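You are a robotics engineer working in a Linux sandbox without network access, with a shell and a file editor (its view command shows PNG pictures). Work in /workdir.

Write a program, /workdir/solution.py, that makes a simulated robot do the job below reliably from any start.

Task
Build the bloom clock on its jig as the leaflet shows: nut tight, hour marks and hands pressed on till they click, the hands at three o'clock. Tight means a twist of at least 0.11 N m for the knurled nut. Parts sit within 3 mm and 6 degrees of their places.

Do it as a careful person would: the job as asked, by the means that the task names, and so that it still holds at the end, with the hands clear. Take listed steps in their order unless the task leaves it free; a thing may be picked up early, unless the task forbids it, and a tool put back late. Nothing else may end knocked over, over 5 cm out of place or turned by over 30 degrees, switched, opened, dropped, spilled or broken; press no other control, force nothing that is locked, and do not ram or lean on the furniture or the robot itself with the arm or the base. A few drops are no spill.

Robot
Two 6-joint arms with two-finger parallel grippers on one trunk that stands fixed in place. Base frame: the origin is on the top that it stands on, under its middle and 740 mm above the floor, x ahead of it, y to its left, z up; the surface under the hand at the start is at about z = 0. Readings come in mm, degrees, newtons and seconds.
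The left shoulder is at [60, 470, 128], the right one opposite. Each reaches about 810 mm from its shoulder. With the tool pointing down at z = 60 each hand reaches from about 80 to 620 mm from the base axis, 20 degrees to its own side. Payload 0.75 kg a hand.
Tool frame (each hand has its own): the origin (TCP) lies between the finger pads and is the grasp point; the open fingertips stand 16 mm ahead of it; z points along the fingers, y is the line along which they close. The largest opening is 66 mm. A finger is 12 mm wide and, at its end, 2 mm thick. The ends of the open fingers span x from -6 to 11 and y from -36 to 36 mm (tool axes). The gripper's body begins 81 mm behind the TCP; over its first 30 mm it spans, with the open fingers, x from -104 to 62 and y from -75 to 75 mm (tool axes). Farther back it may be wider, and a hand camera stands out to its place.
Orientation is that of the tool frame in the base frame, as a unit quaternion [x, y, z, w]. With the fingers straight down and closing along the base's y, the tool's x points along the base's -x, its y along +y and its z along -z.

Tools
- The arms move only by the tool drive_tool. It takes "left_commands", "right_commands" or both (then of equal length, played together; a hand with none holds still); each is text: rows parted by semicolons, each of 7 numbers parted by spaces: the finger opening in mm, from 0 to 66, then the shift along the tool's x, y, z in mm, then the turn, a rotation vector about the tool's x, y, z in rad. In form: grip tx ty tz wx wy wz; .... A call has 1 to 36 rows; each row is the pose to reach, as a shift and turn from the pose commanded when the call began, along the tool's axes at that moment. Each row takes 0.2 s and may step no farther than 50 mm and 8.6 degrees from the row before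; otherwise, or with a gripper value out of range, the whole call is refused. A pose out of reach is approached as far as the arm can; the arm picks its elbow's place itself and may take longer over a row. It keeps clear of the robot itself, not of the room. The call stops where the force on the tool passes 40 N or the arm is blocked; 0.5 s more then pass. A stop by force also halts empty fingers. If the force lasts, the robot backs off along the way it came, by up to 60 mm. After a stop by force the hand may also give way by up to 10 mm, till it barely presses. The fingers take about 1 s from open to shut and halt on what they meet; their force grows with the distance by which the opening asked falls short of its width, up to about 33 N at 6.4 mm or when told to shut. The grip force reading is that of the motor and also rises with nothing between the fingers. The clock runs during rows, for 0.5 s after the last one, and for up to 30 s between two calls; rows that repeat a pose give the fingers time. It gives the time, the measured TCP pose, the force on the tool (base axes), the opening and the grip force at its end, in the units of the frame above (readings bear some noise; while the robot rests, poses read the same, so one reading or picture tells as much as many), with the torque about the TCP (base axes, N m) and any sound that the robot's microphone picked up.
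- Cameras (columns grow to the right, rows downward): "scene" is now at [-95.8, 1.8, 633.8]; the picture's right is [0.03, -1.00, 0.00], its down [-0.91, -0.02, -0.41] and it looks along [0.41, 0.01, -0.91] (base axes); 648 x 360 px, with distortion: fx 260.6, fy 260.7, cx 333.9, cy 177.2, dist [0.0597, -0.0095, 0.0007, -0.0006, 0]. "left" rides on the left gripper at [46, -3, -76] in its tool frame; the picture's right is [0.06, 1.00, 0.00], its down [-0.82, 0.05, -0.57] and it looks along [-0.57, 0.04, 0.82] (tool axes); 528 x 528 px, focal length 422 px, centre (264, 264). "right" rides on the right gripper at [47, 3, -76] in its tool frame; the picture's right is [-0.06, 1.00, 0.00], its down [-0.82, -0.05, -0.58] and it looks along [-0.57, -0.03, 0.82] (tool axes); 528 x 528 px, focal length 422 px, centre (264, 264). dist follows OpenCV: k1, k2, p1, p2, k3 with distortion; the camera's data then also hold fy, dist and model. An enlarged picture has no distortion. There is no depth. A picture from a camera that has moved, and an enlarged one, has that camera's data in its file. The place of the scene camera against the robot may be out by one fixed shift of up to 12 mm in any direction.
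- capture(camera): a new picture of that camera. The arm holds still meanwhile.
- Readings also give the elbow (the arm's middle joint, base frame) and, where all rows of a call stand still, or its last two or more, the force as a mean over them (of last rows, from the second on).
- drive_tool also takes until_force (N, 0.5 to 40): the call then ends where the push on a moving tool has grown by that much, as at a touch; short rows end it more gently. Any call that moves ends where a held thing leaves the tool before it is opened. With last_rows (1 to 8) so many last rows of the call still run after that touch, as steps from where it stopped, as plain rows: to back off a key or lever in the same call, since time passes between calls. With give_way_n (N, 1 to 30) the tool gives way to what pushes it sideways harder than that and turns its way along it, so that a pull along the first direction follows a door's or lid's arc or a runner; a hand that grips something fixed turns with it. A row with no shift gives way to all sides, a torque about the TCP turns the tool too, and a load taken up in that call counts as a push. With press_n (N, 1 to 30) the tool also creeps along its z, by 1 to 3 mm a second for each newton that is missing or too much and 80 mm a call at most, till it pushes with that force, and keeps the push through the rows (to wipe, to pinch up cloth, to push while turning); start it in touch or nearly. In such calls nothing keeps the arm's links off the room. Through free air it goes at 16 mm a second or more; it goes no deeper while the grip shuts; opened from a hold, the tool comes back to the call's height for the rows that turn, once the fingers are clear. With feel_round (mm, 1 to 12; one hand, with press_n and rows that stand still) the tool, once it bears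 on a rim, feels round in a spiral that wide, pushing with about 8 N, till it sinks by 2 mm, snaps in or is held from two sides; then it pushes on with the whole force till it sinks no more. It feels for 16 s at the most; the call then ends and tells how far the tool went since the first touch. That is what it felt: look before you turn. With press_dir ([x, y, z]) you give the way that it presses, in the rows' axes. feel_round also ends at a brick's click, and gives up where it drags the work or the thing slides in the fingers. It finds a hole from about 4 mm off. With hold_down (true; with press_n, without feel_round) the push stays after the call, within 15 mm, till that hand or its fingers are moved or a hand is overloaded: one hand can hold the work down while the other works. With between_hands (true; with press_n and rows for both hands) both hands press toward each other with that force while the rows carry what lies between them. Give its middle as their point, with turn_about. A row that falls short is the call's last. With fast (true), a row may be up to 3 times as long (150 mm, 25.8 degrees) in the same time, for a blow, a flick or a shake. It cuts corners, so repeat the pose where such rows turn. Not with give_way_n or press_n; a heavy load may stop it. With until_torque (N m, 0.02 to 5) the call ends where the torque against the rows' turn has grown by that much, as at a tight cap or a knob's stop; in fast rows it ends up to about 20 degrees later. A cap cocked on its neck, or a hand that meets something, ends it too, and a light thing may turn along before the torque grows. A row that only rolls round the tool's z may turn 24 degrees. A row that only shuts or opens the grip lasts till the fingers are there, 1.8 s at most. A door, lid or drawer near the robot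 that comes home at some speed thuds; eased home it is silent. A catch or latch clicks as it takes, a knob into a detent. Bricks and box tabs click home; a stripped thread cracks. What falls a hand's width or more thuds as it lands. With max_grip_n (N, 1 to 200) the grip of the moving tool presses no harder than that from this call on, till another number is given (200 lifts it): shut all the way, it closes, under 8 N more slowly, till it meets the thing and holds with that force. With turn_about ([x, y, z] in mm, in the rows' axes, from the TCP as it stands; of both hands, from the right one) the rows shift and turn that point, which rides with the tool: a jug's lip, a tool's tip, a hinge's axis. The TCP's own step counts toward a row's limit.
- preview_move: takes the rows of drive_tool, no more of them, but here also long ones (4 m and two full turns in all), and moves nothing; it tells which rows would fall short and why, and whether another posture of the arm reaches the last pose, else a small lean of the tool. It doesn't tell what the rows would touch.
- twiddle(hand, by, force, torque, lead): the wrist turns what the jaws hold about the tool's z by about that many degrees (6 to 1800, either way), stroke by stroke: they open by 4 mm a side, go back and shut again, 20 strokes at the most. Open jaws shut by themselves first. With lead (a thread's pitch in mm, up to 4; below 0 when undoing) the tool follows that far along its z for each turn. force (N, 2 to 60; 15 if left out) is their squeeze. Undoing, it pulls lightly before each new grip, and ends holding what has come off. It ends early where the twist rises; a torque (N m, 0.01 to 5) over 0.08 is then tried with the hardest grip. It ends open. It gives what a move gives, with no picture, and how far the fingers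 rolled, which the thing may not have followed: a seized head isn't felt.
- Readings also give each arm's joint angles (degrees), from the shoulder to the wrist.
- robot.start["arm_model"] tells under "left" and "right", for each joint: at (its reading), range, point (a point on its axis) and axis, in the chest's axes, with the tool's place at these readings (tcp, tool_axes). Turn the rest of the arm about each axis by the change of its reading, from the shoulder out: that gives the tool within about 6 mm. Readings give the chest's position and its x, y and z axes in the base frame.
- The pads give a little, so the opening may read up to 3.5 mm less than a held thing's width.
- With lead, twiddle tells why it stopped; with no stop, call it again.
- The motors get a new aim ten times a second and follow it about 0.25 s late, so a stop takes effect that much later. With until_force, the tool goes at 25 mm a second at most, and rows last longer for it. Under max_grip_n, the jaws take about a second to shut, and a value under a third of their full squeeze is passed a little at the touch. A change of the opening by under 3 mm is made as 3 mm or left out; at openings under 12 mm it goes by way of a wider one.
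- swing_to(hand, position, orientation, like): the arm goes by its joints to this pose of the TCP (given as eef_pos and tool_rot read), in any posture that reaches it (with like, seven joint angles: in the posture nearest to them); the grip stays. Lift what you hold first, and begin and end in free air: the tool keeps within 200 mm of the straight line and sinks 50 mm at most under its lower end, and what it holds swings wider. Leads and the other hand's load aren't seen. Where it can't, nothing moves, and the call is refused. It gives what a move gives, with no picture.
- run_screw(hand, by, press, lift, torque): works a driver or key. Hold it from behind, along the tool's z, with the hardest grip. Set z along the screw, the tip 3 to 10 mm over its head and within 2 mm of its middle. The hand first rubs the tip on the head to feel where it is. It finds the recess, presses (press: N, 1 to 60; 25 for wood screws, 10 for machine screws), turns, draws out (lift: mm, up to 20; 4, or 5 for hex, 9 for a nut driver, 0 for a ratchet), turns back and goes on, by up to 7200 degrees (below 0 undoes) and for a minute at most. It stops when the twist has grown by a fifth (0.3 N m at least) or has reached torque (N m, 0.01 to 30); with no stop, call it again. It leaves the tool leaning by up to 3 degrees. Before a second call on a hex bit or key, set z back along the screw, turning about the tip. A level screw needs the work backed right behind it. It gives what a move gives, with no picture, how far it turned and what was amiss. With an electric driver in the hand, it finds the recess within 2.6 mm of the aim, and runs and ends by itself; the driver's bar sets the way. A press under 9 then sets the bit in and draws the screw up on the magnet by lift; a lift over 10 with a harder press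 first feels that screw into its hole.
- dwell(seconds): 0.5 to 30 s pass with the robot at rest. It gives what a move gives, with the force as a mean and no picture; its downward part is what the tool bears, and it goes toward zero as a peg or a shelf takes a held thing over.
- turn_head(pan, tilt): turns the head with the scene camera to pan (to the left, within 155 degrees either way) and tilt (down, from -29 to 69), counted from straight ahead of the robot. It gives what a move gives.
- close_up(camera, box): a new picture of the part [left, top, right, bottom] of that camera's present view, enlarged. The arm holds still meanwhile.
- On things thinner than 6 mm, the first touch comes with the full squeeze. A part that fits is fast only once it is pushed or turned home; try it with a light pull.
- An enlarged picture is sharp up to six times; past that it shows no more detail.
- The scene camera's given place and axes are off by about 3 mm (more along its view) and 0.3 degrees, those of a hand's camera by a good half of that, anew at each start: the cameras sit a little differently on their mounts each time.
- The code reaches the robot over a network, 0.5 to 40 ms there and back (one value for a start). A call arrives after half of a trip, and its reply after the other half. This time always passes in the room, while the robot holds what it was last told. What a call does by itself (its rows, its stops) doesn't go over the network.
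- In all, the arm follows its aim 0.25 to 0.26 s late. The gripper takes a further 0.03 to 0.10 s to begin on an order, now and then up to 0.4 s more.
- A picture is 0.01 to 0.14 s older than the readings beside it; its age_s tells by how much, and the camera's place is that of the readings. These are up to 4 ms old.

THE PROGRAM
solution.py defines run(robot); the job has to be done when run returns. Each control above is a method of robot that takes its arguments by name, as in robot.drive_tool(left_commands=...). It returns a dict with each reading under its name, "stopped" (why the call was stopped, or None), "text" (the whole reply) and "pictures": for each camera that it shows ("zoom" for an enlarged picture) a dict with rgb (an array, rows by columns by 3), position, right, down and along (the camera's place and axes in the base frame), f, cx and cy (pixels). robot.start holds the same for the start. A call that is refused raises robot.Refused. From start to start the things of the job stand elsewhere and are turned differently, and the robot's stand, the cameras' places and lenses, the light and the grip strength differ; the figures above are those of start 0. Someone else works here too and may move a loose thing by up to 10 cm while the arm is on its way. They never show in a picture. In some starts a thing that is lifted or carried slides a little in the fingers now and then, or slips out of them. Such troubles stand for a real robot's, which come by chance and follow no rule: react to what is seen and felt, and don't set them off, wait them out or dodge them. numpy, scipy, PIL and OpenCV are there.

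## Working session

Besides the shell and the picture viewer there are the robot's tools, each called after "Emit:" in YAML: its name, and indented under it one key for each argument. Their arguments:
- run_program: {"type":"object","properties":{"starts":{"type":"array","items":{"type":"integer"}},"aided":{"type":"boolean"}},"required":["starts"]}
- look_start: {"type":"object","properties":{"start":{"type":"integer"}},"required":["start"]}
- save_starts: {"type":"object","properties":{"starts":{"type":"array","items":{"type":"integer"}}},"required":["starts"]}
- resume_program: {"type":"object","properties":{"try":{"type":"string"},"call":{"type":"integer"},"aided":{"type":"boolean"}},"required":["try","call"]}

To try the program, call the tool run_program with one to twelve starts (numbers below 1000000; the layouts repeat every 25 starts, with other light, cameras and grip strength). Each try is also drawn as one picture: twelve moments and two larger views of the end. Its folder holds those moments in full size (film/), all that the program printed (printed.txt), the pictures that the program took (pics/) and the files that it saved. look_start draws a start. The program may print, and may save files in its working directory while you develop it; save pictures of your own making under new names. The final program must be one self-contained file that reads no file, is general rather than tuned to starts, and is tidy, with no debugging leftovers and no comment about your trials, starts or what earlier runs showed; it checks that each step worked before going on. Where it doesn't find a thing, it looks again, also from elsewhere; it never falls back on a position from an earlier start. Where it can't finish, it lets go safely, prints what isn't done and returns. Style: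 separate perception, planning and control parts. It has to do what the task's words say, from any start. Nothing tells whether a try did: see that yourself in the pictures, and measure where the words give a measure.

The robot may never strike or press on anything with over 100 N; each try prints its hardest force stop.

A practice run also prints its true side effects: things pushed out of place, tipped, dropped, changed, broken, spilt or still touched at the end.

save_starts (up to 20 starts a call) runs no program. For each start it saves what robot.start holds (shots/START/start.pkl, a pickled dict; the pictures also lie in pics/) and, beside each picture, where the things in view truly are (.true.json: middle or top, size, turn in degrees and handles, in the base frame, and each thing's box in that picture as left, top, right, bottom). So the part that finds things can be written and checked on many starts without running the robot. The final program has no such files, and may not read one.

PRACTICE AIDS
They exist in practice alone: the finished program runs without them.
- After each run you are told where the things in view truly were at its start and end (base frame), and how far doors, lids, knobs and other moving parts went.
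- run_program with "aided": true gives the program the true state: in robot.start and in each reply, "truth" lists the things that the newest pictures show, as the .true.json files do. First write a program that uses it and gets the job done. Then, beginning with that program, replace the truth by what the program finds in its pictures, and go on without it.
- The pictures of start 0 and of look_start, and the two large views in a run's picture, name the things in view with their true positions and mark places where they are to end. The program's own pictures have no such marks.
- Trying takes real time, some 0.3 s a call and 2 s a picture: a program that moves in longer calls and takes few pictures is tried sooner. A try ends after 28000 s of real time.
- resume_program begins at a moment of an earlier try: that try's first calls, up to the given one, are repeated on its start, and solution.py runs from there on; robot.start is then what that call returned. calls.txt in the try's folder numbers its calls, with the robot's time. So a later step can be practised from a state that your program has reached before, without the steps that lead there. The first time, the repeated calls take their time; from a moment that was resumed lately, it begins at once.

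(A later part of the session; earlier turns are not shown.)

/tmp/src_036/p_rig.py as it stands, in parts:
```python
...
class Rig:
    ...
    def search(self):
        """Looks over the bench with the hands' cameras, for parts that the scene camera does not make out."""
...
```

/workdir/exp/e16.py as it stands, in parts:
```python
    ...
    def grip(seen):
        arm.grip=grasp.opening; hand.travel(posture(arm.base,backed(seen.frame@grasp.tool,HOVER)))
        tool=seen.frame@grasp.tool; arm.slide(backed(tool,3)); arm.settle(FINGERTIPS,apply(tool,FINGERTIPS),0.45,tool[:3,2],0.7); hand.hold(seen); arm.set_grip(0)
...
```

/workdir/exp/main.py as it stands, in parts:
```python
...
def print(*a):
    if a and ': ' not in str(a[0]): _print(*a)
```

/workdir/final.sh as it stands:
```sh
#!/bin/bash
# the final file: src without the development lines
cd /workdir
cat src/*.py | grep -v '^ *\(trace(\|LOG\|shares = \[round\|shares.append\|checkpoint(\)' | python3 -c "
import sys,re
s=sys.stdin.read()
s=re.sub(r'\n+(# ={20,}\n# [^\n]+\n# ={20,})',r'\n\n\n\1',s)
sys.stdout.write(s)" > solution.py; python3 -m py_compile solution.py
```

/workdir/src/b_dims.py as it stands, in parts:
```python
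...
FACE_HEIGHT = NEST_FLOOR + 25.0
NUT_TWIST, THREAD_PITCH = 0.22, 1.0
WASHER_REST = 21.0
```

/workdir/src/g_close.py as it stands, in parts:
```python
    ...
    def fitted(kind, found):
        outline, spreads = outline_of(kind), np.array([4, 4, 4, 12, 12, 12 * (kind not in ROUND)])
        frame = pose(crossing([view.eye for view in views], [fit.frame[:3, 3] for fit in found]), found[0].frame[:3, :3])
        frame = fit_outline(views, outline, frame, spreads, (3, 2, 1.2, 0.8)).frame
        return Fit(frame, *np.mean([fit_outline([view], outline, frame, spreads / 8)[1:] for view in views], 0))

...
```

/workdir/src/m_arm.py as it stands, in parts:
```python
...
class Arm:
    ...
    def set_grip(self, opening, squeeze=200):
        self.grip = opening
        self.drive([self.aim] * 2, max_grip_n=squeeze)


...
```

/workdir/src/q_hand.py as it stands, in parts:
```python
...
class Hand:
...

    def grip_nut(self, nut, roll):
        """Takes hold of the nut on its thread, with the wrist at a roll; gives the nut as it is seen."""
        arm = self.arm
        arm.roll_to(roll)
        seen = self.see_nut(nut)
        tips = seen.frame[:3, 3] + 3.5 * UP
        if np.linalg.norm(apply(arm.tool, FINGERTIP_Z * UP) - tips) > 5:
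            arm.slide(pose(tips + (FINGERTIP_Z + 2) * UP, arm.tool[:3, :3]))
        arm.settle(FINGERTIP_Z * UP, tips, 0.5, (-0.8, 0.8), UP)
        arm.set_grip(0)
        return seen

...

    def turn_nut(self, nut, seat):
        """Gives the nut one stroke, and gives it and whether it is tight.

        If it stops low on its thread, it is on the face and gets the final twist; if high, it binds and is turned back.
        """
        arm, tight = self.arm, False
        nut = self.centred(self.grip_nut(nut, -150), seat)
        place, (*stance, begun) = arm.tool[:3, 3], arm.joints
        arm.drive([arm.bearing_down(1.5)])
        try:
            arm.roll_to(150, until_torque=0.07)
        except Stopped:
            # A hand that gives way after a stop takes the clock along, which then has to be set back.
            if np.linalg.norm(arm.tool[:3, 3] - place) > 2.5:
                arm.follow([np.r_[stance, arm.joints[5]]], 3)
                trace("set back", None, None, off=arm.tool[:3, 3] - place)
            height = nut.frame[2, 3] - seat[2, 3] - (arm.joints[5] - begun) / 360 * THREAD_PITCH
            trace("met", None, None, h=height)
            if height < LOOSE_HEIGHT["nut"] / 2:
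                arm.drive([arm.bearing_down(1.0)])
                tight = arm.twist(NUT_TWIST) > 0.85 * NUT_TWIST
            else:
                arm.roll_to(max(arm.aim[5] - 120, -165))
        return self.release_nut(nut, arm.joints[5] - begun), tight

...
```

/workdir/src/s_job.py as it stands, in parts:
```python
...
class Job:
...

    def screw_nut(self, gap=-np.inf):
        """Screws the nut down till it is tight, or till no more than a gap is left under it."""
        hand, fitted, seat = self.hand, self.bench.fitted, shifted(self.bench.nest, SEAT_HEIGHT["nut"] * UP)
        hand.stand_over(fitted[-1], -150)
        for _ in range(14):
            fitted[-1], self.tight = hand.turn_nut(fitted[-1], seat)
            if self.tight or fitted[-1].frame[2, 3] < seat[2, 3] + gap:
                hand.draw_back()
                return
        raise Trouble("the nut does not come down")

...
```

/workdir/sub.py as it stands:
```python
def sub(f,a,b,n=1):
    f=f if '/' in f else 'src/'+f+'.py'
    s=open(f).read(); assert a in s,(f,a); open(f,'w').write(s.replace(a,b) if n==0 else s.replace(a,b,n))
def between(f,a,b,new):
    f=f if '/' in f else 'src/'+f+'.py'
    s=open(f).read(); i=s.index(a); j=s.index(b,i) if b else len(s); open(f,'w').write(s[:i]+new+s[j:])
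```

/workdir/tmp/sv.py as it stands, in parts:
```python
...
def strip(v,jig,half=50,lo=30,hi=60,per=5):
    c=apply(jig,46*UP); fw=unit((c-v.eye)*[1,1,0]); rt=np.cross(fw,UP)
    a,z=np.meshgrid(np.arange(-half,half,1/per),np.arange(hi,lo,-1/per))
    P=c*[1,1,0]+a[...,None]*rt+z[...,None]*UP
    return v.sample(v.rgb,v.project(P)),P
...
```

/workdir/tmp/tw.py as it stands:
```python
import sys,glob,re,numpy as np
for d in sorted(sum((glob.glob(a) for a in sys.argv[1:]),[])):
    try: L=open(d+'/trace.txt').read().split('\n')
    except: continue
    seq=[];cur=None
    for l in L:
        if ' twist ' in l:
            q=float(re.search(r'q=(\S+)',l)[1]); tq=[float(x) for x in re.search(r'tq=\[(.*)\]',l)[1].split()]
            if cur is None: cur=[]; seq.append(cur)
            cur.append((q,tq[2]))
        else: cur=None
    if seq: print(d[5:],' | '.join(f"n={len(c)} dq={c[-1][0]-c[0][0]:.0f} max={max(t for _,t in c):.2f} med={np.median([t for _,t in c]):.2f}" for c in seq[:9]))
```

Emit:
resume_program:
  try: "083_start22"
  call: 307
  aided: true

```text
start 22: the program ran to its end; ended at 371 s after 3 calls; force stops 0; side effects: ck nut is still touched; picture: runs/088_start22/film.png
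truly, at the start (base frame, mm): clock movement middle [127.0, -196.0, 25.0], turned -140.0 degrees; rubber washer middle [335.0, -376.0, 23.0], turned -90.0 degrees; painted clock face middle [390.0, 168.0, 48.0], turned -97.0 degrees; knurled nut middle [206.0, -165.0, 5.0], turned 142.0 degrees; large hour mark middle [416.0, -174.0, 7.0], turned -36.0 degrees; small hour mark middle [298.0, -230.0, 14.0], turned -90.0 degrees; small hour mark middle [298.0, -266.0, 14.0], turned -90.0 degrees; large hour mark middle [496.0, -122.0, 7.0], turned -117.0 degrees; small hour mark middle [298.0, -302.0, 14.0], turned -90.0 degrees; small hour mark middle [298.0, -338.0, 14.0], turned -90.0 degrees; large hour mark middle [370.0, -302.0, 14.0], turned -90.0 degrees; large hour mark middle [547.0, -312.0, 7.0], turned -14.0 degrees; hour hand middle [98.0, -296.0, 4.0], turned -144.0 degrees; minute hand middle [359.0, -420.0, 4.0], turned -90.0 degrees; oak frame strip middle [312.0, 463.0, 11.0], turned -179.0 degrees; oak frame strip middle [308.0, 515.0, 11.0], turned 0.0 degrees
truly, at the end (base frame, mm): clock movement middle [308.0, -59.0, 71.0], turned -144.0 degrees; painted clock face middle [307.0, -59.0, 68.0], turned -103.0 degrees; knurled nut middle [308.0, -59.0, 80.0], turned -99.0 degrees; large hour mark middle [416.0, -174.0, 7.0], turned -36.0 degrees; small hour mark middle [298.0, -230.0, 14.0], turned -90.0 degrees; small hour mark middle [298.0, -266.0, 14.0], turned -90.0 degrees; small hour mark middle [298.0, -302.0, 14.0], turned -90.0 degrees; small hour mark middle [298.0, -338.0, 14.0], turned -90.0 degrees; large hour mark middle [370.0, -302.0, 14.0], turned -90.0 degrees; hour hand middle [98.0, -296.0, 4.0], turned -144.0 degrees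; minute hand middle [359.0, -420.0, 4.0], turned -90.0 degrees; face rest middle [390.0, 168.0, 23.0], turned -97.0 degrees; pin holder middle [334.0, -302.0, 13.0], turned -90.0 degrees; oak frame strip middle [312.0, 359.0, 11.0], turned 180.0 degrees; oak frame strip middle [308.0, 411.0, 11.0], turned -1.0 degrees; oak frame strip middle [312.0, 463.0, 11.0], turned -179.0 degrees
grip 363.3 [308.1, -62.0, 89.4] -149.9 F [-3.5, -5.5, 0.1] op 21.2 8.1  [('clo', [308.0, -63.0, 65.0], -135.0, 0), ('knu', [308.0, -63.0, 75.0], -161.0, 0)]
bear 364.0 [308.1, -62.0, 89.4] -149.9 F [0.3, 0.9, 0.1] op 21.2 8.3  [('clo', [308.0, -63.0, 65.0], -135.0, 0), ('knu', [308.0, -63.0, 75.0], -161.0, 0)]
fw 371.1 [308.0, -61.3, 89.1] 146.4 F [-1.0, 0.3, 0.2] op 21.2 8.4  [('clo', [308.0, -59.0, 71.0], -144.0, 2), ('knu', [308.0, -59.0, 80.0], -99.0, 2)]
```

```bash
cd /workdir; cat > solution.py <<'EOF'
import numpy as np, os
def T(r): return [(t['name'][:3],t['centre'],t['yaw'],t['tilt']) for t in r.get('truth',[]) if any(w in t['name'] for w in('movement','knurled'))]
def show(tag,r):
    print(tag,r['time'],r['right_eef_pos'],r['right_joint angles'][-1],'F',r['right_wrist_force'],'op',r['right_opening'],r['right_grasp_force'],(r.get('stopped') or '')[:90],T(r))
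def rows(deg,n): return '; '.join(f'0 0 0 0 0 0 {np.radians(deg)*(k+1)/n:.5f}' for k in range(n))
def run(robot):
    rng=np.random.default_rng(int.from_bytes(os.urandom(4),'little'))
    robot.drive_tool(right_commands='0 0 0 0 0 0 0; 0 0 0 0 0 0 0',max_grip_n=8)
    robot.drive_tool(right_commands=f'0 0 0 {rng.uniform(2.5,4):.3f} 0 0 0')
    a=rng.uniform(280,297)
    r=robot.drive_tool(right_commands=rows(a,25),until_torque=0.07)
    show(f'fw {a:.1f}',r)
EOF
```

```text
(no output)
```

Emit:
resume_program:
  try: "083_start22"
  call: 307
  aided: true

```text
start 22: the program ran to its end; ended at 373 s after 3 calls; force stops 0; side effects: ck nut is still touched; picture: runs/089_start22/film.png
truly, at the start (base frame, mm): clock movement middle [127.0, -196.0, 25.0], turned -140.0 degrees; rubber washer middle [335.0, -376.0, 23.0], turned -90.0 degrees; painted clock face middle [390.0, 168.0, 48.0], turned -97.0 degrees; knurled nut middle [206.0, -165.0, 5.0], turned 142.0 degrees; large hour mark middle [416.0, -174.0, 7.0], turned -36.0 degrees; small hour mark middle [298.0, -230.0, 14.0], turned -90.0 degrees; small hour mark middle [298.0, -266.0, 14.0], turned -90.0 degrees; large hour mark middle [496.0, -122.0, 7.0], turned -117.0 degrees; small hour mark middle [298.0, -302.0, 14.0], turned -90.0 degrees; small hour mark middle [298.0, -338.0, 14.0], turned -90.0 degrees; large hour mark middle [370.0, -302.0, 14.0], turned -90.0 degrees; large hour mark middle [547.0, -312.0, 7.0], turned -14.0 degrees; hour hand middle [98.0, -296.0, 4.0], turned -144.0 degrees; minute hand middle [359.0, -420.0, 4.0], turned -90.0 degrees; oak frame strip middle [312.0, 463.0, 11.0], turned -179.0 degrees; oak frame strip middle [308.0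, 515.0, 11.0], turned 0.0 degrees
truly, at the end (base frame, mm): clock movement middle [308.0, -62.0, 65.0], turned -139.0 degrees; painted clock face middle [308.0, -62.0, 62.0], turned -94.0 degrees; knurled nut middle [308.0, -62.0, 74.0], turned -82.0 degrees; large hour mark middle [416.0, -174.0, 7.0], turned -36.0 degrees; small hour mark middle [298.0, -230.0, 14.0], turned -90.0 degrees; small hour mark middle [298.0, -266.0, 14.0], turned -90.0 degrees; small hour mark middle [298.0, -302.0, 14.0], turned -90.0 degrees; small hour mark middle [298.0, -338.0, 14.0], turned -90.0 degrees; large hour mark middle [370.0, -302.0, 14.0], turned -90.0 degrees; hour hand middle [98.0, -296.0, 4.0], turned -144.0 degrees; minute hand middle [359.0, -420.0, 4.0], turned -90.0 degrees; face rest middle [390.0, 168.0, 23.0], turned -97.0 degrees; pin holder middle [334.0, -302.0, 13.0], turned -90.0 degrees; oak frame strip middle [312.0, 359.0, 11.0], turned 180.0 degrees; oak frame strip middle [308.0, 411.0, 11.0], turned -1.0 degrees; oak frame strip middle [312.0, 463.0, 11.0], turned -179.0 degrees
fw 281.3 373.1 [308.4, -61.4, 88.0] 130.8 F [-0.8, 0.1, 0.5] op 21.2 8.0  [('clo', [308.0, -62.0, 65.0], -139.0, 0), ('knu', [308.0, -62.0, 74.0], -82.0, 0)]
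```

Emit:
resume_program:
  try: "083_start22"
  call: 307
  aided: true

```text
start 22: the program ran to its end; ended at 372 s after 3 calls; force stops 0; side effects: ck nut is still touched; picture: runs/090_start22/film.png
truly, at the start (base frame, mm): clock movement middle [127.0, -196.0, 25.0], turned -140.0 degrees; rubber washer middle [335.0, -376.0, 23.0], turned -90.0 degrees; painted clock face middle [390.0, 168.0, 48.0], turned -97.0 degrees; knurled nut middle [206.0, -165.0, 5.0], turned 142.0 degrees; large hour mark middle [416.0, -174.0, 7.0], turned -36.0 degrees; small hour mark middle [298.0, -230.0, 14.0], turned -90.0 degrees; small hour mark middle [298.0, -266.0, 14.0], turned -90.0 degrees; large hour mark middle [496.0, -122.0, 7.0], turned -117.0 degrees; small hour mark middle [298.0, -302.0, 14.0], turned -90.0 degrees; small hour mark middle [298.0, -338.0, 14.0], turned -90.0 degrees; large hour mark middle [370.0, -302.0, 14.0], turned -90.0 degrees; large hour mark middle [547.0, -312.0, 7.0], turned -14.0 degrees; hour hand middle [98.0, -296.0, 4.0], turned -144.0 degrees; minute hand middle [359.0, -420.0, 4.0], turned -90.0 degrees; oak frame strip middle [312.0, 463.0, 11.0], turned -179.0 degrees; oak frame strip middle [308.0, 515.0, 11.0], turned 0.0 degrees
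truly, at the end (base frame, mm): clock movement middle [308.0, -62.0, 65.0], turned -139.0 degrees; painted clock face middle [308.0, -62.0, 62.0], turned -94.0 degrees; knurled nut middle [308.0, -62.0, 74.0], turned -85.0 degrees; large hour mark middle [416.0, -174.0, 7.0], turned -36.0 degrees; small hour mark middle [298.0, -230.0, 14.0], turned -90.0 degrees; small hour mark middle [298.0, -266.0, 14.0], turned -90.0 degrees; small hour mark middle [298.0, -302.0, 14.0], turned -90.0 degrees; small hour mark middle [298.0, -338.0, 14.0], turned -90.0 degrees; large hour mark middle [370.0, -302.0, 14.0], turned -90.0 degrees; hour hand middle [98.0, -296.0, 4.0], turned -144.0 degrees; minute hand middle [359.0, -420.0, 4.0], turned -90.0 degrees; face rest middle [390.0, 168.0, 23.0], turned -97.0 degrees; pin holder middle [334.0, -302.0, 13.0], turned -90.0 degrees; oak frame strip middle [312.0, 359.0, 11.0], turned 180.0 degrees; oak frame strip middle [308.0, 411.0, 11.0], turned -1.0 degrees; oak frame strip middle [312.0, 463.0, 11.0], turned -179.0 degrees
fw 284.3 372.3 [308.3, -61.2, 88.0] 133.7 F [-1.6, -1.1, 0.5] op 21.2 8.0  [('clo', [308.0, -62.0, 65.0], -139.0, 0), ('knu', [308.0, -62.0, 74.0], -85.0, 0)]
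```

Emit:
resume_program:
  try: "083_start22"
  call: 307
  aided: true

```text
start 22: the program ran to its end; ended at 373 s after 3 calls; force stops 0; side effects: ck nut is still touched; picture: runs/091_start22/film.png
truly, at the start (base frame, mm): clock movement middle [127.0, -196.0, 25.0], turned -140.0 degrees; rubber washer middle [335.0, -376.0, 23.0], turned -90.0 degrees; painted clock face middle [390.0, 168.0, 48.0], turned -97.0 degrees; knurled nut middle [206.0, -165.0, 5.0], turned 142.0 degrees; large hour mark middle [416.0, -174.0, 7.0], turned -36.0 degrees; small hour mark middle [298.0, -230.0, 14.0], turned -90.0 degrees; small hour mark middle [298.0, -266.0, 14.0], turned -90.0 degrees; large hour mark middle [496.0, -122.0, 7.0], turned -117.0 degrees; small hour mark middle [298.0, -302.0, 14.0], turned -90.0 degrees; small hour mark middle [298.0, -338.0, 14.0], turned -90.0 degrees; large hour mark middle [370.0, -302.0, 14.0], turned -90.0 degrees; large hour mark middle [547.0, -312.0, 7.0], turned -14.0 degrees; hour hand middle [98.0, -296.0, 4.0], turned -144.0 degrees; minute hand middle [359.0, -420.0, 4.0], turned -90.0 degrees; oak frame strip middle [312.0, 463.0, 11.0], turned -179.0 degrees; oak frame strip middle [308.0, 515.0, 11.0], turned 0.0 degrees
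truly, at the end (base frame, mm): clock movement middle [308.0, -62.0, 65.0], turned -139.0 degrees; painted clock face middle [308.0, -62.0, 62.0], turned -94.0 degrees; knurled nut middle [308.0, -62.0, 74.0], turned -88.0 degrees; large hour mark middle [416.0, -174.0, 7.0], turned -36.0 degrees; small hour mark middle [298.0, -230.0, 14.0], turned -90.0 degrees; small hour mark middle [298.0, -266.0, 14.0], turned -90.0 degrees; small hour mark middle [298.0, -302.0, 14.0], turned -90.0 degrees; small hour mark middle [298.0, -338.0, 14.0], turned -90.0 degrees; large hour mark middle [370.0, -302.0, 14.0], turned -90.0 degrees; hour hand middle [98.0, -296.0, 4.0], turned -144.0 degrees; minute hand middle [359.0, -420.0, 4.0], turned -90.0 degrees; face rest middle [390.0, 168.0, 23.0], turned -97.0 degrees; pin holder middle [334.0, -302.0, 13.0], turned -90.0 degrees; oak frame strip middle [312.0, 359.0, 11.0], turned 180.0 degrees; oak frame strip middle [308.0, 411.0, 11.0], turned -1.0 degrees; oak frame strip middle [312.0, 463.0, 11.0], turned -179.0 degrees
fw 288.2 372.7 [308.3, -61.4, 87.9] 137.7 F [2.8, 6.3, 2.1] op 21.2 8.0  [('clo', [308.0, -62.0, 65.0], -139.0, 0), ('knu', [308.0, -62.0, 74.0], -88.0, 0)]
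```

```bash
cd /workdir; grep -H "met" runs/0[4-8]*/printed.txt | grep "h=\|'h'\| h " | sed 's/printed.txt//' | awk '{print}' | cut -c1-120 | python3 -c "
import sys,re
n=0
for l in sys.stdin:
    m=re.search(r'h[= :]+(-?[\d.]+)',l[l.index('met'):])
    if m:
        n+=1
        if float(m.group(1))>1.5: print(l.strip())
print(n)"; cat exp/trace.py | head -60; sed -n 1,40p src/s_job.py; sed -n 281,345p src/s_job.py; cat src/t_run.py
```

```text
0


import pickle,time,os,glob
np.set_printoptions(precision=2, suppress=True, linewidth=200)
_T=[]; _R=[None]; LOG=[]
def small(v):
    d=dict(v.__dict__); d['rgb']=np.clip(d['rgb'],0,255).astype(np.uint8); d['channels']={}; return d
def now():
    return max(a.reply['time'] for a in _R[0].arms.values()) if _R[0] else 0
def trace(tag,view,result,**kw):
    n=len(_T); _T.append(tag); txt=f'{n:3d} t={now():.0f} {tag}'
    kw={k:(tuple(v) if isinstance(v,Part) else v) for k,v in kw.items()}
    if isinstance(result,Part):
        txt+=f' {result.kind} {result.frame[:3,3]} tilt {angle_between(result.frame[:3,2],UP):.1f} {LOG}'
        if 'part' in kw: d=inverse(kw['part'][1])@result.frame; txt+=f' d={result.frame[:3,3]-kw["part"][1][:3,3]} {turn_vector(d[:3,:3])}'
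    elif view is not None and 'part' in kw: txt+=f' NONE {kw["part"][0]} {kw["part"][1][:3,3]} {LOG}'
    txt+=''.join(f' {k}={np.round(np.array(v,float),2) if not isinstance(v,str) else v}' for k,v in kw.items() if k!='part' and np.size(v)<13)
    open('trace.txt','a').write(txt.replace('np.float64','')+'\n')
    if view is not None:
        pickle.dump((tag,small(view),tuple(result) if isinstance(result,Part) else result,kw,{s:(a.tool,a.opening) for s,a in _R[0].arms.items()}),open(f'v{n:03d}.pkl','wb'))
_drive=drive_together
def drive_together(aims,**o):
    try: _drive(aims,**o)
    finally:
        for self,rows in aims.items():
            r=self.reply; extra=[l for l in r['text'].split('\n') if not l.startswith(('left','right','time','chest','head')) or 'out of reach' in l]
            P_,A_=joint_axes(self.stated_base,self.read); F_=np.array(r[self.side+'_wrist_force']); tau=-((np.cross(self.stated[:3,3]-P_,F_)/1000+r[self.side+'_ft_torque'])*A_).sum(1)
            open('tau.txt','a').write(' '.join(f'{x:.3f}' for x in (r['time'],self.side=='right',*tau,*(self.aim-self.aim_for(self.joints)),*self.joints))+'\n')
            open('drive.txt','a').write(f"{r['time']:.1f} {self.side[0]} n={len(rows)} {self.tool[:3,3]} q={self.joints.round(1)} F={np.array(r[self.side+'_wrist_force'])} op={self.opening} gf={r[self.side+'_grasp_force']} {r['stopped'] or ''} {extra or ''}\n")
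_settle=Arm.settle
def _slog(self,point,target,within,*a,**k):
    t=self.reply['time']; ok=False
    try: _settle(self,point,target,within,*a,**k); ok=True
    finally: trace('settle',None,None,ok=ok,secs=self.reply['time']-t,miss=target-apply(self.tool,point))
Arm.settle=_slog
class _Proxy:
    def __init__(s,robot): s._r=robot; s.start=robot.start; s.Refused=robot.Refused; s.calls=0; s.last_time=0; s.timed_call=0
    def __getattr__(s,name):
        f=getattr(s._r,name)
        def call(*a,**k):
            s.calls+=1; r=f(*a,**k)
            if 'time' in r: s.last_time=r['time']; s.timed_call=s.calls
            return r
        return call
def _plain(x):
    if isinstance(x,tuple) and hasattr(x,'_fields'): return ('@'+type(x).__name__,[_plain(v) for v in x],id(x))
    if isinstance(x,list): return [_plain(v) for v in x]
    if isinstance(x,dict): return {k:_plain(v) for k,v in x.items()}
    return x
def _fancy(x,memo):
    if isinstance(x,tuple) and x and isinstance(x[0],str) and x[0][:1]=='@':
        if x[2] not in memo: memo[x[2]]=globals()[x[0][1:]](*[_fancy(v,memo) for v in x[1]])
        return memo[x[2]]
    if isinstance(x,list): return [_fancy(v,memo) for v in x]
    if isinstance(x,dict): return {k:_fancy(v,memo) for k,v in x.items()}
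    return x
def _holders(rig): return dict(cal=rig.calibration,bench=rig.bench,cams=rig.cameras,rig=rig,**rig.arms,**getattr(rig,'extra',{}))
def checkpoint(name):
    rig=_R[0]; rob=rig.link.robot; ok=(np.ndarray,list,dict,tuple,float,int,str,bool,type(None))
    r=rob.dwell(seconds=0.5)


# ======================================================================================
# The job
# ======================================================================================

class Supply:
    """Finds the loose parts and gets them into the right hand."""

    def __init__(self, rig, hands):
        self.rig, self.bench, self.hands, self.hand = rig, rig.bench, hands, hands[0]

    @property
    def eye(self):
        return self.rig.cameras.present("scene").eye

    def examined(self, part):
        """A loose part as it is known from a close look; None if nothing is made out there."""
        if self.bench.is_examined(part):
            return part
        hand = self.hand if flat_distance(part.frame[:3, 3], self.hand.arm.base[:3, 3]) < 660 else self.hands[1]
        found = hand.examine(part)
        self.bench.replace(part, found)
        return found

    def surveyed(self, kind):
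        """What the scene camera takes for parts of a kind; what seems to be of another size comes last."""
        self.rig.survey()
        return sorted((part for part in self.bench.loose if family(part.kind) == family(kind)), key=lambda part: part.kind != kind)

    def searched(self, kind):
        """What the hands' cameras, going over the bench, take for further parts of a kind."""
        for y, x in product((-200, -380, -20, 160, -520), (150, 330, 480)):
            hand = self.hands[y > 100]
            if hand.look_at(np.array([x, y, 70.0]), 240, best_pitch=30):
                view = overhead([self.rig.cameras.whole(hand.side)], BENCH_LOW, BENCH_HIGH, 1.5)
                found = [part for part in find_parts(view, self.bench) if family(part.kind) == family(kind)]
                trace("search", None, None, at=[x, y], n=len(found))
                yield from (part for part in found if flat_distance(part.frame[:3, 3], view.eye) < view.eye[2]
                            and not any(same_part(part, known) for known in self.bench.loose))
    def set_in(self, seat, clicks):
        """Presses the held part into its seat, as hard as the grip allows, and lets go of it."""
        hand = self.hand
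        try:
            hand.press_in(seat, clicks)
        except Stopped:
            if hand.height_over(seat) > 3:
                raise
        trace("pushed", None, None, off=hand.part.frame[:3, 3] - seat[:3, 3], clicks=self.rig.link.clicks - clicks)
        self.bench.fitted.append(Part(hand.held.kind, seat))
        self.clicks = clicks
        hand.let_go(pressed=True)

    def press_home(self):
        """Presses from above on the part that was set in last, if it has not clicked yet or has come out again."""
        hand, part = self.hand, self.bench.fitted[-1]
        if self.rig.link.clicks <= self.clicks:
            seen = hand.see_seated(part)
            if seen is None or off_the_hour(seen, part.frame) > 2.5:
                self.bench.fitted.pop()
                self.clicks = None
                if seen is not None:
                    hand.pick(seen, plan_grasps(self.bench.solids(), hand.arm.base, seen, [(0, part.frame)]))
                raise Trouble(f"the {part.kind} has not stayed in its place")
            hand.tap(seen, self.clicks)
        if self.rig.link.clicks <= self.clicks:
            raise Trouble(f"the {part.kind} does not click")
        self.clicks = None

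    def fit_mark(self, size):
        if self.clicks is None:
            face = self.bench.face
            holes = {hour: face @ pose(HOUR_HOLES[hour] - MARK_PIN * UP) for hour in range(12) if HOUR_SIZE[hour] == size}
            free = [hole for hole in holes.values() if not any(same_part(Part(size, hole), part) for part in self.bench.fitted)]
            seat = self.supply.bring(size, [(0, hole) for hole in free])
            hour = min(holes, key=lambda hour: flat_distance(holes[hour][:3, 3], seat[:3, 3]))
            hole = self.hand.look_past(apply(face, HOUR_HOLES[hour]), 14, partial(locate_hole, face=face, hour=hour))
            trace("hole", None, None, hour=hour, d=hole - apply(face, HOUR_HOLES[hour]), pitch=angle_between(self.hand.held.frame[:3, 2], -UP))
            seat, clicks = pose(hole - MARK_PIN * UP, seat[:3, :3]), self.rig.link.clicks
            self.hand.lower(seat)
            self.set_in(seat, clicks)
        self.press_home()

    def fit_hand(self, kind, hour):
        if self.clicks is None:
            twelve, clicks = heading(self.bench.face[:3, 0] + self.bench.jig[:3, 0]), self.rig.link.clicks
            self.set_in(self.bring_to_shaft(kind, rot_z(twelve - 30 * hour)), clicks)
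        self.press_home()

    def look_over(self):
        """Takes both arms clear, and makes sure that each mark and each hand is to be seen in its place."""
        self.rig.make_way()
        view = self.cameras.close("scene", self.bench.face[:3, 3], 105)
        for part in (part for part in self.bench.fitted if part.kind in PRESSED):
            seen = measure_seated(view, part)
            trace("over", view if part is self.bench.fitted[-1] else None, seen, part=part)
            seen = seen or self.hand.see_seated(part)
            if seen is None or off_the_hour(seen, part.frame) > 5:
                raise Trouble(f"a {part.kind} is not to be seen in its place")
        self.rig.make_way()


TRIES = 8


def worked(name, action):
    """Does something, and tells whether it went through; prints what went wrong."""
    try:
        action()
    except (Trouble, ArithmeticError, LookupError, RuntimeError, TypeError, ValueError, cv2.error) as trouble:
        print(f"{name}: {trouble}")
        trace("TROUBLE", None, None, why=why(trouble))
        return False
    return True


def carried_out(job, name, step):
    """Tries a step till it is done, getting clear after each mishap; tells whether it is done."""
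    for _ in range(TRIES):
        if worked(name, step):
            checkpoint(name)
            return True
        any(worked("getting clear", job.recover) for _ in range(3))
    return False


def run(robot):
    job = Job(robot)
    steps = job.steps()
    while steps and carried_out(job, *steps[0]):
        steps.pop(0)
    if steps:
        worked("letting go", job.supply.empty_hands)
        worked("parking", job.rig.make_way)
        print("Not done:", ", ".join(name for name, _ in steps))
    else:
        print("The clock is built.")
```

```bash
cd /workdir; cat exp/side.py exp/main.py; python3 tmp/tw.py 'runs/08*' | tail -20; grep -n "set_grip\|max_grip" src/*.py
```

```text
START=int([p for p in os.path.basename(os.getcwd()).split('_') if p.startswith('start')][0][5:]) if 'start' in os.getcwd() else 0
STAGE,FACE={14:(45,0),17:(45,0),6:(41,41),10:(45,0),12:(45,45),22:(45,0)}.get(START,(0,0))
def _fm(self):
    seat = self.supply.bring("movement", [(0, pose([*self.bench.jig[:2, 3], NEST_FLOOR], self.bench.jig[:3, :3]@rot_z(STAGE)))])
    self.hand.lower(seat)
    self.leave(seat, 2.5)
    self.movement = self.bench.fitted[-1].frame
Job.fit_movement=_fm
_ff=Job.fit_face
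def _face(self):
    if FACE:
        import inspect,textwrap
        src=textwrap.dedent(inspect.getsource(_ff)).replace('FACE_HEIGHT], bench.jig[:3, :3])','FACE_HEIGHT], bench.jig[:3, :3]@rot_z(FACE))')
        L={}; exec(src,globals(),L); L['fit_face'](self)
    else: _ff(self)
Job.fit_face=_face
def truth(rig,tag):
    r=rig.link.call('capture',camera='right')
    _print(tag,[(t['name'][:12],t['yaw'],t['centre'],t['tilt']) for t in r.get('truth',[]) if any(w in t['name'] for w in('movement','painted'))])
_tw=Arm.relax
def _relax(self):
    _tw(self)
    J=_R[0].extra["job"]
    if J.hand.held is not None and J.hand.held.kind=="movement" and len(J.bench.fitted)>1: truth(J.rig,"twisted")
Arm.relax=_relax
_rs=Hand.reseat
def _reseat(self,*a):
    truth(self.rig,'before'); trace('reseat',None,None,skew=a[1])
    try: return _rs(self,*a)
    finally: truth(self.rig,'after')
Hand.reseat=_reseat
STOP='tightening the nut'
TRIES=3
_job=job
def job(robot):
    _job(robot)
    J=_R[0].extra['job']
    J.hand.stand_over(J.bench.fitted[-1],0); truth(J.rig,'end')
def make(robot):
    J=Job(robot); J.rig.extra=dict(hand=J.hand,lefthand=J.supply.hands[1],pair=J.pair,job=J); return J.rig
def why(t):
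    import traceback
    return str(t) if isinstance(t,Trouble) else 'Error '+traceback.format_exc()
def job(robot):
    rig,stage=begin(robot,make); J=rig.extra['job']; steps=J.steps(); names=[n for n,_ in steps]
    at=0 if stage is None else names.index(stage)+1
    for name,step in steps[at:]:
        if name in SKIP: continue
        if not carried_out(J,name,step):
            print('FAILED at',name); trace('FAILED',None,None)
            if not GO_ON: return
        if name==STOP: break
    rig.make_way(); print('done')
SKIP=[]; STOP=None; GO_ON=False
_print=print
def print(*a):
    if a and ': ' not in str(a[0]): _print(*a)
080_start13 n=26 dq=8 max=0.26 med=0.16 | n=24 dq=8 max=0.30 med=0.10 | n=10 dq=3 max=0.24 med=0.17
080_start2 n=15 dq=5 max=0.23 med=0.11 | n=40 dq=13 max=0.18 med=0.08 | n=14 dq=4 max=0.23 med=0.11 | n=10 dq=3 max=0.23 med=0.12
080_start5 n=12 dq=3 max=0.23 med=0.14 | n=15 dq=4 max=0.26 med=0.16 | n=40 dq=13 max=0.22 med=0.15 | n=13 dq=4 max=0.23 med=0.12
080_start6 n=15 dq=5 max=0.27 med=0.13 | n=40 dq=13 max=0.19 med=0.09 | n=11 dq=4 max=0.24 med=0.13
080_start8 n=19 dq=5 max=0.25 med=0.14 | n=40 dq=13 max=0.21 med=0.14 | n=10 dq=3 max=0.29 med=0.17
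080_start9 n=17 dq=5 max=0.25 med=0.16 | n=13 dq=4 max=0.23 med=0.13 | n=12 dq=4 max=0.27 med=0.16
081_start17 n=22 dq=6 max=0.26 med=0.12 | n=40 dq=13 max=0.15 med=0.10 | n=40 dq=14 max=0.16 med=0.10 | n=40 dq=13 max=0.15 med=0.10 | n=7 dq=2 max=0.22 med=0.12 | n=6 dq=1 max=0.20 med=0.03 | n=10 dq=4 max=0.24 med=0.15
081_start20 n=16 dq=5 max=0.22 med=0.17 | n=40 dq=13 max=0.20 med=0.12 | n=3 dq=0 max=0.21 med=0.11 | n=9 dq=3 max=0.22 med=0.19
081_start21 n=5 dq=1 max=0.23 med=0.15 | n=6 dq=1 max=0.15 med=0.04 | n=9 dq=3 max=0.27 med=0.17
081_start5 n=24 dq=8 max=0.24 med=0.17 | n=5 dq=1 max=0.12 med=0.04
081_start6 n=15 dq=4 max=0.23 med=0.15 | n=5 dq=1 max=0.12 med=0.07
082_start14 n=12 dq=4 max=0.23 med=0.12 | n=40 dq=15 max=0.16 med=0.09 | n=40 dq=13 max=0.15 med=0.08 | n=40 dq=14 max=0.18 med=0.10 | n=40 dq=14 max=0.16 med=0.08 | n=40 dq=14 max=0.17 med=0.10 | n=40 dq=14 max=0.18 med=0.06 | n=40 dq=15 max=0.14 med=0.08 | n=40 dq=12 max=0.15 med=0.09
083_start10 n=25 dq=8 max=0.27 med=0.12 | n=3 dq=0 max=0.25 med=0.09 | n=12 dq=3 max=0.24 med=0.12
083_start12 n=34 dq=11 max=0.24 med=0.17 | n=2 dq=0 max=0.22 med=0.15
083_start14 n=77 dq=27 max=0.25 med=0.12 | n=2 dq=0 max=0.17 med=0.14 | n=12 dq=4 max=0.23 med=0.15
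083_start17 n=11 dq=3 max=0.25 med=0.14 | n=6 dq=1 max=0.14 med=0.04 | n=28 dq=8 max=0.25 med=0.18
083_start22 n=10 dq=2 max=0.23 med=0.18 | n=13 dq=4 max=0.14 med=0.06 | n=23 dq=7 max=0.26 med=0.18
src/m_arm.py:191:    def set_grip(self, opening, squeeze=200):
src/m_arm.py:193:        self.drive([self.aim] * 2, max_grip_n=squeeze)
src/q_hand.py:101:        arm.set_grip(0, GRIPS[part.kind].squeeze)
src/q_hand.py:232:        self.arm.set_grip(min(max(self.arm.opening, width) + RELEASE, WIDE_OPEN))
src/q_hand.py:265:        arm.set_grip(0)
src/q_hand.py:334:        self.arm.set_grip(GRIPS["nut"].width + RELEASE)
src/q_hand.py:341:            arm.set_grip(min(arm.opening + RELEASE + 3, WIDE_OPEN))
src/q_hand.py:346:            arm.set_grip(30)
```

```bash
cd /workdir; grep -H " met " runs/*/trace.txt | python3 -c "
import sys,re
n=0
for l in sys.stdin:
    m=re.search(r'h=(-?[\d.]+)',l)
    if m:
        n+=1
        if float(m.group(1))>1.2: print(l.strip()[:90])
print(n)"; grep -A8 "def steps" src/s_job.py; sed -n '/def steps/,/^$/p' src/s_job.py | tail -14; grep -n "Stopped" src/*.py; grep -E " nut |met|square" runs/073_start164/trace.txt | cut -c1-110 | head -30
```

```text
runs/038_start2/trace.txt: 51 t=327 met h=6.03
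runs/046_start29/trace.txt: 51 t=321 met h=4.66
runs/050_start53/trace.txt: 65 t=403 met h=5.37
runs/064_start109/trace.txt: 57 t=350 met h=4.98
runs/064_start109/trace.txt: 66 t=398 met h=3.42
runs/064_start116/trace.txt: 63 t=379 met h=4.95
runs/064_start116/trace.txt: 72 t=417 met h=3.28
runs/067_start116/trace.txt: 90 t=569 met h=1.65
runs/067_start119/trace.txt: 65 t=436 met h=2.11
runs/067_start119/trace.txt: 86 t=539 met h=2.05
runs/078_start16/trace.txt: 55 t=336 met h=6.01
runs/079_start2/trace.txt:221 t=1006 met h=2.07
runs/079_start2/trace.txt:255 t=1167 met h=7.99
runs/079_start2/trace.txt:262 t=1204 met h=15.48
runs/079_start2/trace.txt:266 t=1221 met h=10.44
runs/079_start2/trace.txt:270 t=1246 met h=13.38
runs/079_start2/trace.txt:274 t=1264 met h=11.67
runs/079_start2/trace.txt:277 t=1274 met h=9.61
runs/079_start2/trace.txt:281 t=1288 met h=8.91
runs/080_start5/trace.txt:108 t=626 met h=6.17
runs/080_start5/trace.txt:111 t=634 met h=6.71
runs/080_start5/trace.txt:114 t=644 met h=7.07
runs/080_start5/trace.txt:117 t=654 met h=7.07
runs/080_start5/trace.txt:120 t=663 met h=6.97
runs/080_start5/trace.txt:123 t=675 met h=7.29
runs/080_start5/trace.txt:126 t=686 met h=7.03
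runs/080_start5/trace.txt:129 t=699 met h=7.18
runs/080_start5/trace.txt:132 t=709 met h=6.9
runs/080_start5/trace.txt:135 t=718 met h=7.05
runs/080_start5/trace.txt:138 t=727 met h=6.73
runs/080_start5/trace.txt:141 t=738 met h=6.1
runs/080_start5/trace.txt:144 t=755 met h=5.95
runs/080_start5/trace.txt:148 t=768 met h=6.14
runs/080_start5/trace.txt:193 t=968 met h=5.83
runs/083_start22/trace.txt: 72 t=368 met h=5.31
229
    def steps(self):
        marks = [(f"{size} {number + 1}", partial(self.fit_mark, size))
                 for size in ("large mark", "small mark") for number in range(HOUR_SIZE.count(size))]
        return [("finding the kit", self.find_kit), ("movement", self.fit_movement),
                ("washer", self.fit_washer), ("face", self.fit_face), ("nut", self.fit_nut),
                ("screwing the nut down", partial(self.screw_nut, 1.4)), ("tightening the nut", self.tighten_nut),
                ("measuring the face", self.measure_face), *marks, ("hour hand", partial(self.fit_hand, "hour hand", 3)),
                ("minute hand", partial(self.fit_hand, "minute hand", 12)), ("looking the clock over", self.look_over)]

    def steps(self):
        marks = [(f"{size} {number + 1}", partial(self.fit_mark, size))
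                 for size in ("large mark", "small mark") for number in range(HOUR_SIZE.count(size))]
        return [("finding the kit", self.find_kit), ("movement", self.fit_movement),
                ("washer", self.fit_washer), ("face", self.fit_face), ("nut", self.fit_nut),
                ("screwing the nut down", partial(self.screw_nut, 1.4)), ("tightening the nut", self.tighten_nut),
                ("measuring the face", self.measure_face), *marks, ("hour hand", partial(self.fit_hand, "hour hand", 3)),
                ("minute hand", partial(self.fit_hand, "minute hand", 12)), ("looking the clock over", self.look_over)]

src/c_geometry.py:18:class Stopped(Trouble):
src/m_arm.py:224:            raise Stopped(f"an arm was stopped: {reply['stopped']}")
src/q_hand.py:288:        except Stopped:
src/s_job.py:286:        except Stopped:
 40 t=294 examine nut [ 148.62 -248.24    0.  ] tilt 0.0 [(1.0, 'nu', 0), (0.5, 'nu', 180), ('free', 1.0, 1.0,
 41 t=298 hover nut [ 148.45 -248.69    0.  ] tilt 0.0 [(0.97, 'nu', 0)] d=[-0.16 -0.46  0.  ] [0. 0. 0.] lean
 44 t=305 held nut [ 150.14 -247.54   27.44] tilt 0.2 [0.95, 0.95, 0.95] d=[0.42 0.28 0.07] [ 0.11 -0.05  0.  
 45 t=309 held nut [364.32 -43.57 103.98] tilt 0.6 [0.97, 0.97, 0.97] d=[ 0.04  0.01 -0.04] [-0.16 -0.14  0.  
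 50 t=319 left nut [355.74 -59.13  71.1 ] tilt 0.0 [(0.86, 'nu', 0)] d=[-0.25 -0.6   0.  ] [0. 0. 0.]
== checkpoint nut call 253 t=320.2
 51 t=328 nut nut [355.54 -59.25  71.13] tilt 0.1 [(0.94, 'nu', 0)] d=[-0.19 -0.12  0.03] [-0.03  0.12  0.  ]
 53 t=350 nut nut [355.72 -58.44  70.2 ] tilt 0.3 [(0.91, 'nu', 0)] d=[ 0.18  0.81 -0.11] [-0.18  0.02  0.  ]
 55 t=368 nut nut [355.71 -57.84  69.18] tilt 0.1 [(0.94, 'nu', 0)] d=[-0.01  0.6  -0.19] [ 0.08 -0.16 -0.  ]
 57 t=388 nut nut [355.88 -57.82  68.56] tilt 0.0 [(0.92, 'nu', 0)] d=[0.17 0.02 0.21] [ 0.11  0.03 -0.  ]
 59 t=414 nut nut [355.58 -58.37  67.6 ] tilt 0.2 [(0.92, 'nu', 0)] d=[-0.3  -0.54 -0.13] [-0.14  0.05 -0.  ]
 61 t=428 nut nut [355.61 -58.16  66.68] tilt 0.3 [(0.92, 'nu', 0)] d=[ 0.03  0.2  -0.09] [ 0.05  0.23 -0.  ]
== checkpoint screwing the nut down call 321 t=441.7
 63 t=446 square yaw=0.43
 64 t=456 nut nut [354.99 -58.72  66.  ] tilt 0.2 [(0.92, 'nu', 0)] d=[-0.61 -0.55  0.15] [ 0.01 -0.12 -0.  ]
 66 t=472 nut nut [355.22 -59.06  65.01] tilt 0.1 [(0.92, 'nu', 0)] d=[ 0.23 -0.35 -0.16] [ 0.03 -0.19 -0.  ]
 68 t=487 met h=-0.19
 90 t=520 square yaw=-0.87
== checkpoint tightening the nut call 378 t=521.1
```

```bash
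cd /workdir; cat > tmp/ed.py <<'EOF'
from sub import *
sub('src/q_hand.py','def grip_nut(self, nut, roll):','def grip_nut(self, nut, roll, squeeze=200):')
sub('src/q_hand.py','''(-0.8, 0.8), UP)
        arm.set_grip(0)
''','''(-0.8, 0.8), UP)
        arm.set_grip(0, squeeze)
''')
sub('src/q_hand.py','def turn_nut(self, nut, seat):','def turn_nut(self, nut, seat, gently):')
sub('src/q_hand.py','self.grip_nut(nut, -150), seat)','self.grip_nut(nut, -150, STARTING_SQUEEZE if gently else 200), seat)')
sub('src/s_job.py','''    def screw_nut(self, gap=-np.inf):
        """Screws the nut down till it is tight, or till no more than a gap is left under it."""
''','''    def screw_nut(self, gap=-np.inf, gentle_strokes=0):
        """Screws the nut down till it is tight, or till no more than a gap is left under it; the first strokes may have a light grip."""
''')
sub('src/s_job.py','''        for _ in range(14):
            fitted[-1], self.tight = hand.turn_nut(fitted[-1], seat)
''','''        for stroke in range(14):
            fitted[-1], self.tight = hand.turn_nut(fitted[-1], seat, stroke < gentle_strokes)
''')
sub('src/s_job.py','partial(self.screw_nut, 1.4)','partial(self.screw_nut, 1.4, 4)')
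sub('src/b_dims.py','NUT_TWIST, THREAD_PITCH = 0.22, 1.0','NUT_TWIST, THREAD_PITCH, STARTING_SQUEEZE = 0.22, 1.0, 8.0')
EOF
PYTHONPATH=. python3 tmp/ed.py; ./final.sh; python3 tmp/lint.py; cp solution.py tmp/final_092.py; cp -r src tmp/src_092; wc solution.py; grep -n -i -E "trace|LOG|checkpoint|pickle|open\(|start [0-9]|trial|debug" solution.py | head; awk 'length>135' solution.py | wc -l
```

```text
unused top ['run']
unused attrs set()
nest_side unused ['frame']  
finger_outline unused ['frame']  
move unused [] UNDEFINED ['SQUEEZE']
long []
blank3 []
[]
  3146  18815 155284 solution.py
627:            return np.r_[np.sign(across) * np.sqrt(np.log1p(across ** 2)), 1.5 * values / spreads[free]]
766:    closed = cv2.morphologyEx(mask.astype(np.uint8), cv2.MORPH_CLOSE, cv2.getStructuringElement(cv2.MORPH_ELLIPSE, (gaps, gaps)))
767:    return cv2.morphologyEx(closed, cv2.MORPH_OPEN, cv2.getStructuringElement(cv2.MORPH_ELLIPSE, (specks, specks)))
1
```

```bash
cd /workdir; cat tmp/lint.py; grep -n "SQUEEZE" solution.py; awk 'length>135' solution.py; cat src/r_pair.py
```

```text
import ast,builtins,re,collections
src=open('/workdir/solution.py').read(); t=ast.parse(src)
loads=collections.Counter(n.id for n in ast.walk(t) if isinstance(n,ast.Name) and isinstance(n.ctx,ast.Load))
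attrs=collections.Counter(n.attr for n in ast.walk(t) if isinstance(n,ast.Attribute) and isinstance(n.ctx,ast.Load))
top=set()
for n in t.body:
    if isinstance(n,(ast.FunctionDef,ast.ClassDef)): top.add(n.name)
    elif isinstance(n,ast.Assign): top|={x.id for tg in n.targets for x in ast.walk(tg) if isinstance(x,ast.Name)}
    elif isinstance(n,(ast.Import,ast.ImportFrom)): top|={a.asname or a.name for a in n.names}
print('unused top',[x for x in top if not loads[x]])
for c in t.body:
    if isinstance(c,ast.ClassDef):
        print(*[f'unused method {c.name}.{f.name}\n' for f in c.body if isinstance(f,ast.FunctionDef) and not attrs[f.name] and f.name[0]!='_'],end='')
print('unused attrs',{n.attr for n in ast.walk(t) if isinstance(n,ast.Attribute) and isinstance(n.ctx,ast.Store) and not attrs[n.attr]})
for f in [n for b in t.body for n in ([b] if isinstance(b,ast.FunctionDef) else b.body if isinstance(b,ast.ClassDef) else []) if isinstance(n,ast.FunctionDef)]:
    st={n.id for n in ast.walk(f) if isinstance(n,ast.Name) and isinstance(n.ctx,ast.Store)}|{a.arg for n in ast.walk(f) if isinstance(n,ast.arguments) for a in n.args+n.kwonlyargs+[x for x in (n.vararg,n.kwarg) if x]}|{n.name for n in ast.walk(f) if isinstance(n,(ast.FunctionDef,ast.ExceptHandler)) and n is not f and n.name}
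    ld={n.id for n in ast.walk(f) if isinstance(n,ast.Name) and isinstance(n.ctx,ast.Load)}
    un=[x for x in st-ld if x not in('_','self')]; ud=[x for x in ld-st-top if not hasattr(builtins,x)]
    if un or ud: print(f.name,'unused',un,'UNDEFINED' if ud else '',ud or '')
L=src.split('\n'); print('long',[(i+1,len(l)) for i,l in enumerate(L) if len(l)>140]); print('blank3',[i for i in range(len(L)-2) if not L[i]+L[i+1]+L[i+2]])
print([l for l in L if re.search(r'trace|LOG|checkpoint|pickle|open\(',l)])
110:NUT_TWIST, THREAD_PITCH, STARTING_SQUEEZE = 0.22, 1.0, 8.0
2628:        nut = self.centred(self.grip_nut(nut, -150, STARTING_SQUEEZE if gently else 200), seat)
2699:    SQUEEZE = 7.0
2706:    def move(self, frame, gap=0.0, squeeze=SQUEEZE, stride=10.0):
        """Screws the nut down till it is tight, or till no more than a gap is left under it; the first strokes may have a light grip."""


# ======================================================================================
# Control: carrying the face with both hands
# ======================================================================================

class Pair:
    """Carries the face level between the open fingers of both hands, which press lightly on its rim."""

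    SQUEEZE = 7.0

    def __init__(self, rig):
        self.rig, self.bench, self.arms = rig, rig.bench, rig.arms
        self.frame = self.face = self.origin = self.bearings = None
        self.bite = self.gap = self.squeeze = 0.0

    def move(self, frame, gap=0.0, squeeze=SQUEEZE, stride=10.0):
        """Takes the frame that the hands stand round to a new pose, changing their gap and their squeeze on the way."""
        step = inverse(self.frame) @ frame
        shares = gentle_shares(max(np.linalg.norm(step[:3, 3]) / stride, turn_size(step) / 2.5,
                                   abs(gap - self.gap) / 3, abs(squeeze - self.squeeze) / 2))
        aims = {}
        for side, arm in self.arms.items():
            postures, biases = [], []
            for share in (0, *shares):
                between = blend(self.frame, frame, share)
                apart, force = self.gap + share * (gap - self.gap), self.squeeze + share * (squeeze - self.squeeze)
                postures.append(joints_for(arm.base, between @ tool_at_rim(self.bearings[side], self.bite, apart)))
                if postures[-1] is None:
                    raise Trouble("a pose is out of reach")
                inward = -between[:3, :3] @ rot_z(self.bearings[side])[:, 0]
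                biases.append(arm.bias_for(postures[-1], rim_point(self.bite), inward * force))
            aims[arm] = list(arm.aims_through(postures[1:], postures[0]) + np.array(biases[1:] + biases[-1:] * 2))
        self.frame, self.gap, self.squeeze = frame, gap, squeeze
        drive_together(aims)

    def look(self):
        """Notes the face's pose as the scene camera sees it, if it is about where it is thought to be."""
        guess = self.face
        view = self.rig.cameras.close("scene", guess[:3, 3], 110)
        face = fit_face(view, search_face(view, guess, 8, face_variants(view, guess, np.arange(-4.5, 5, 1.5), (-4, 0, 4))), 5)
        trace("face", view, face, off=None if face is None else face[:3, 3] - guess[:3, 3], turn=None if face is None else turn_vector(face[:3, :3] @ guess[:3, :3].T), z=None if face is None else face[2, 3])
        if face is None:
            raise Trouble("the face is not where it should be")
        self.face = face

    def take(self, seat, deepest=10.0):
        """Closes both hands on the face's rim, with the fingertips no farther under it than this."""
        self.face = self.bench.face
        self.origin = pose(self.face[:3, 3], rot_z(heading(self.face[:3, 0])))
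        self.bite, self.gap, self.squeeze = min(max(self.origin[2, 3] - FACE_THICKNESS - 3, 0), deepest), RIM_GAP, 0.0
        bases = {side: arm.base for side, arm in self.arms.items()}
        self.bearings = plan_rim_hold(self.bench.solids(face=False), bases, self.origin, seat, self.bite)
        self.frame = shifted(self.origin, 40 * UP)
        for side, arm in self.arms.items():
            arm.grip = RIM_OPENING
            self.rig.travel(arm, posture(arm.base, self.frame @ tool_at_rim(self.bearings[side], self.bite, RIM_GAP)))
        self.look()
        if flat_distance(self.face[:3, 3], self.origin[:3, 3]) > 3:
            raise Trouble("the face has been moved")
        self.move(self.origin, RIM_GAP, 0)
        self.move(self.origin, 0, 0)
        self.move(self.origin)
        self.face = self.origin

    def carry(self, goal, stride=10.0):
        self.move(goal @ inverse(self.face) @ self.frame, stride=stride)
        self.face = goal

    def bring_to(self, goal, within, stride=10.0):
        """Moves the face till it is seen at a pose."""
        for _ in range(6):
            self.carry(goal, stride)
            self.look()
            if flat_distance(self.face[:3, 3], goal[:3, 3]) < within and turn_size(inverse(goal) @ self.face) < 1 + within / 2:
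                return

    def lift(self, height):
        self.carry(shifted(self.face, (height - self.face[2, 3]) * UP))

    def let_go(self):
        self.move(self.frame, 0, 0)
        self.move(self.frame, RIM_GAP, 0)
        self.move(shifted(self.frame, 40 * UP), RIM_GAP, 0)

    def recover(self):
        """After a mishap, puts the face back where it was taken."""
        if self.squeeze > 0:
            if flat_distance(self.face[:3, 3], self.origin[:3, 3]) > 5:
                self.lift(FACE_HEIGHT + 60)
                self.carry(shifted(self.origin, (FACE_HEIGHT + 60 - self.origin[2, 3]) * UP), 20)
            self.carry(self.origin)
            self.let_go()
```

```bash
cd /workdir; cat > tmp/ed.py <<'EOF'
from sub import *
sub('src/s_job.py','''or till no more than a gap is left under it; the first strokes may have a light grip."""''','''or till no more than a gap is left under it; a light grip starts it."""''')
EOF
PYTHONPATH=. python3 tmp/ed.py; ./final.sh; cp solution.py tmp/final_092.py; rm -rf tmp/src_092; cp -r src tmp/src_092; awk 'length>135' solution.py | wc -l; ls runs | tail -3
```

```text
0
089_start22
090_start22
091_start22
```

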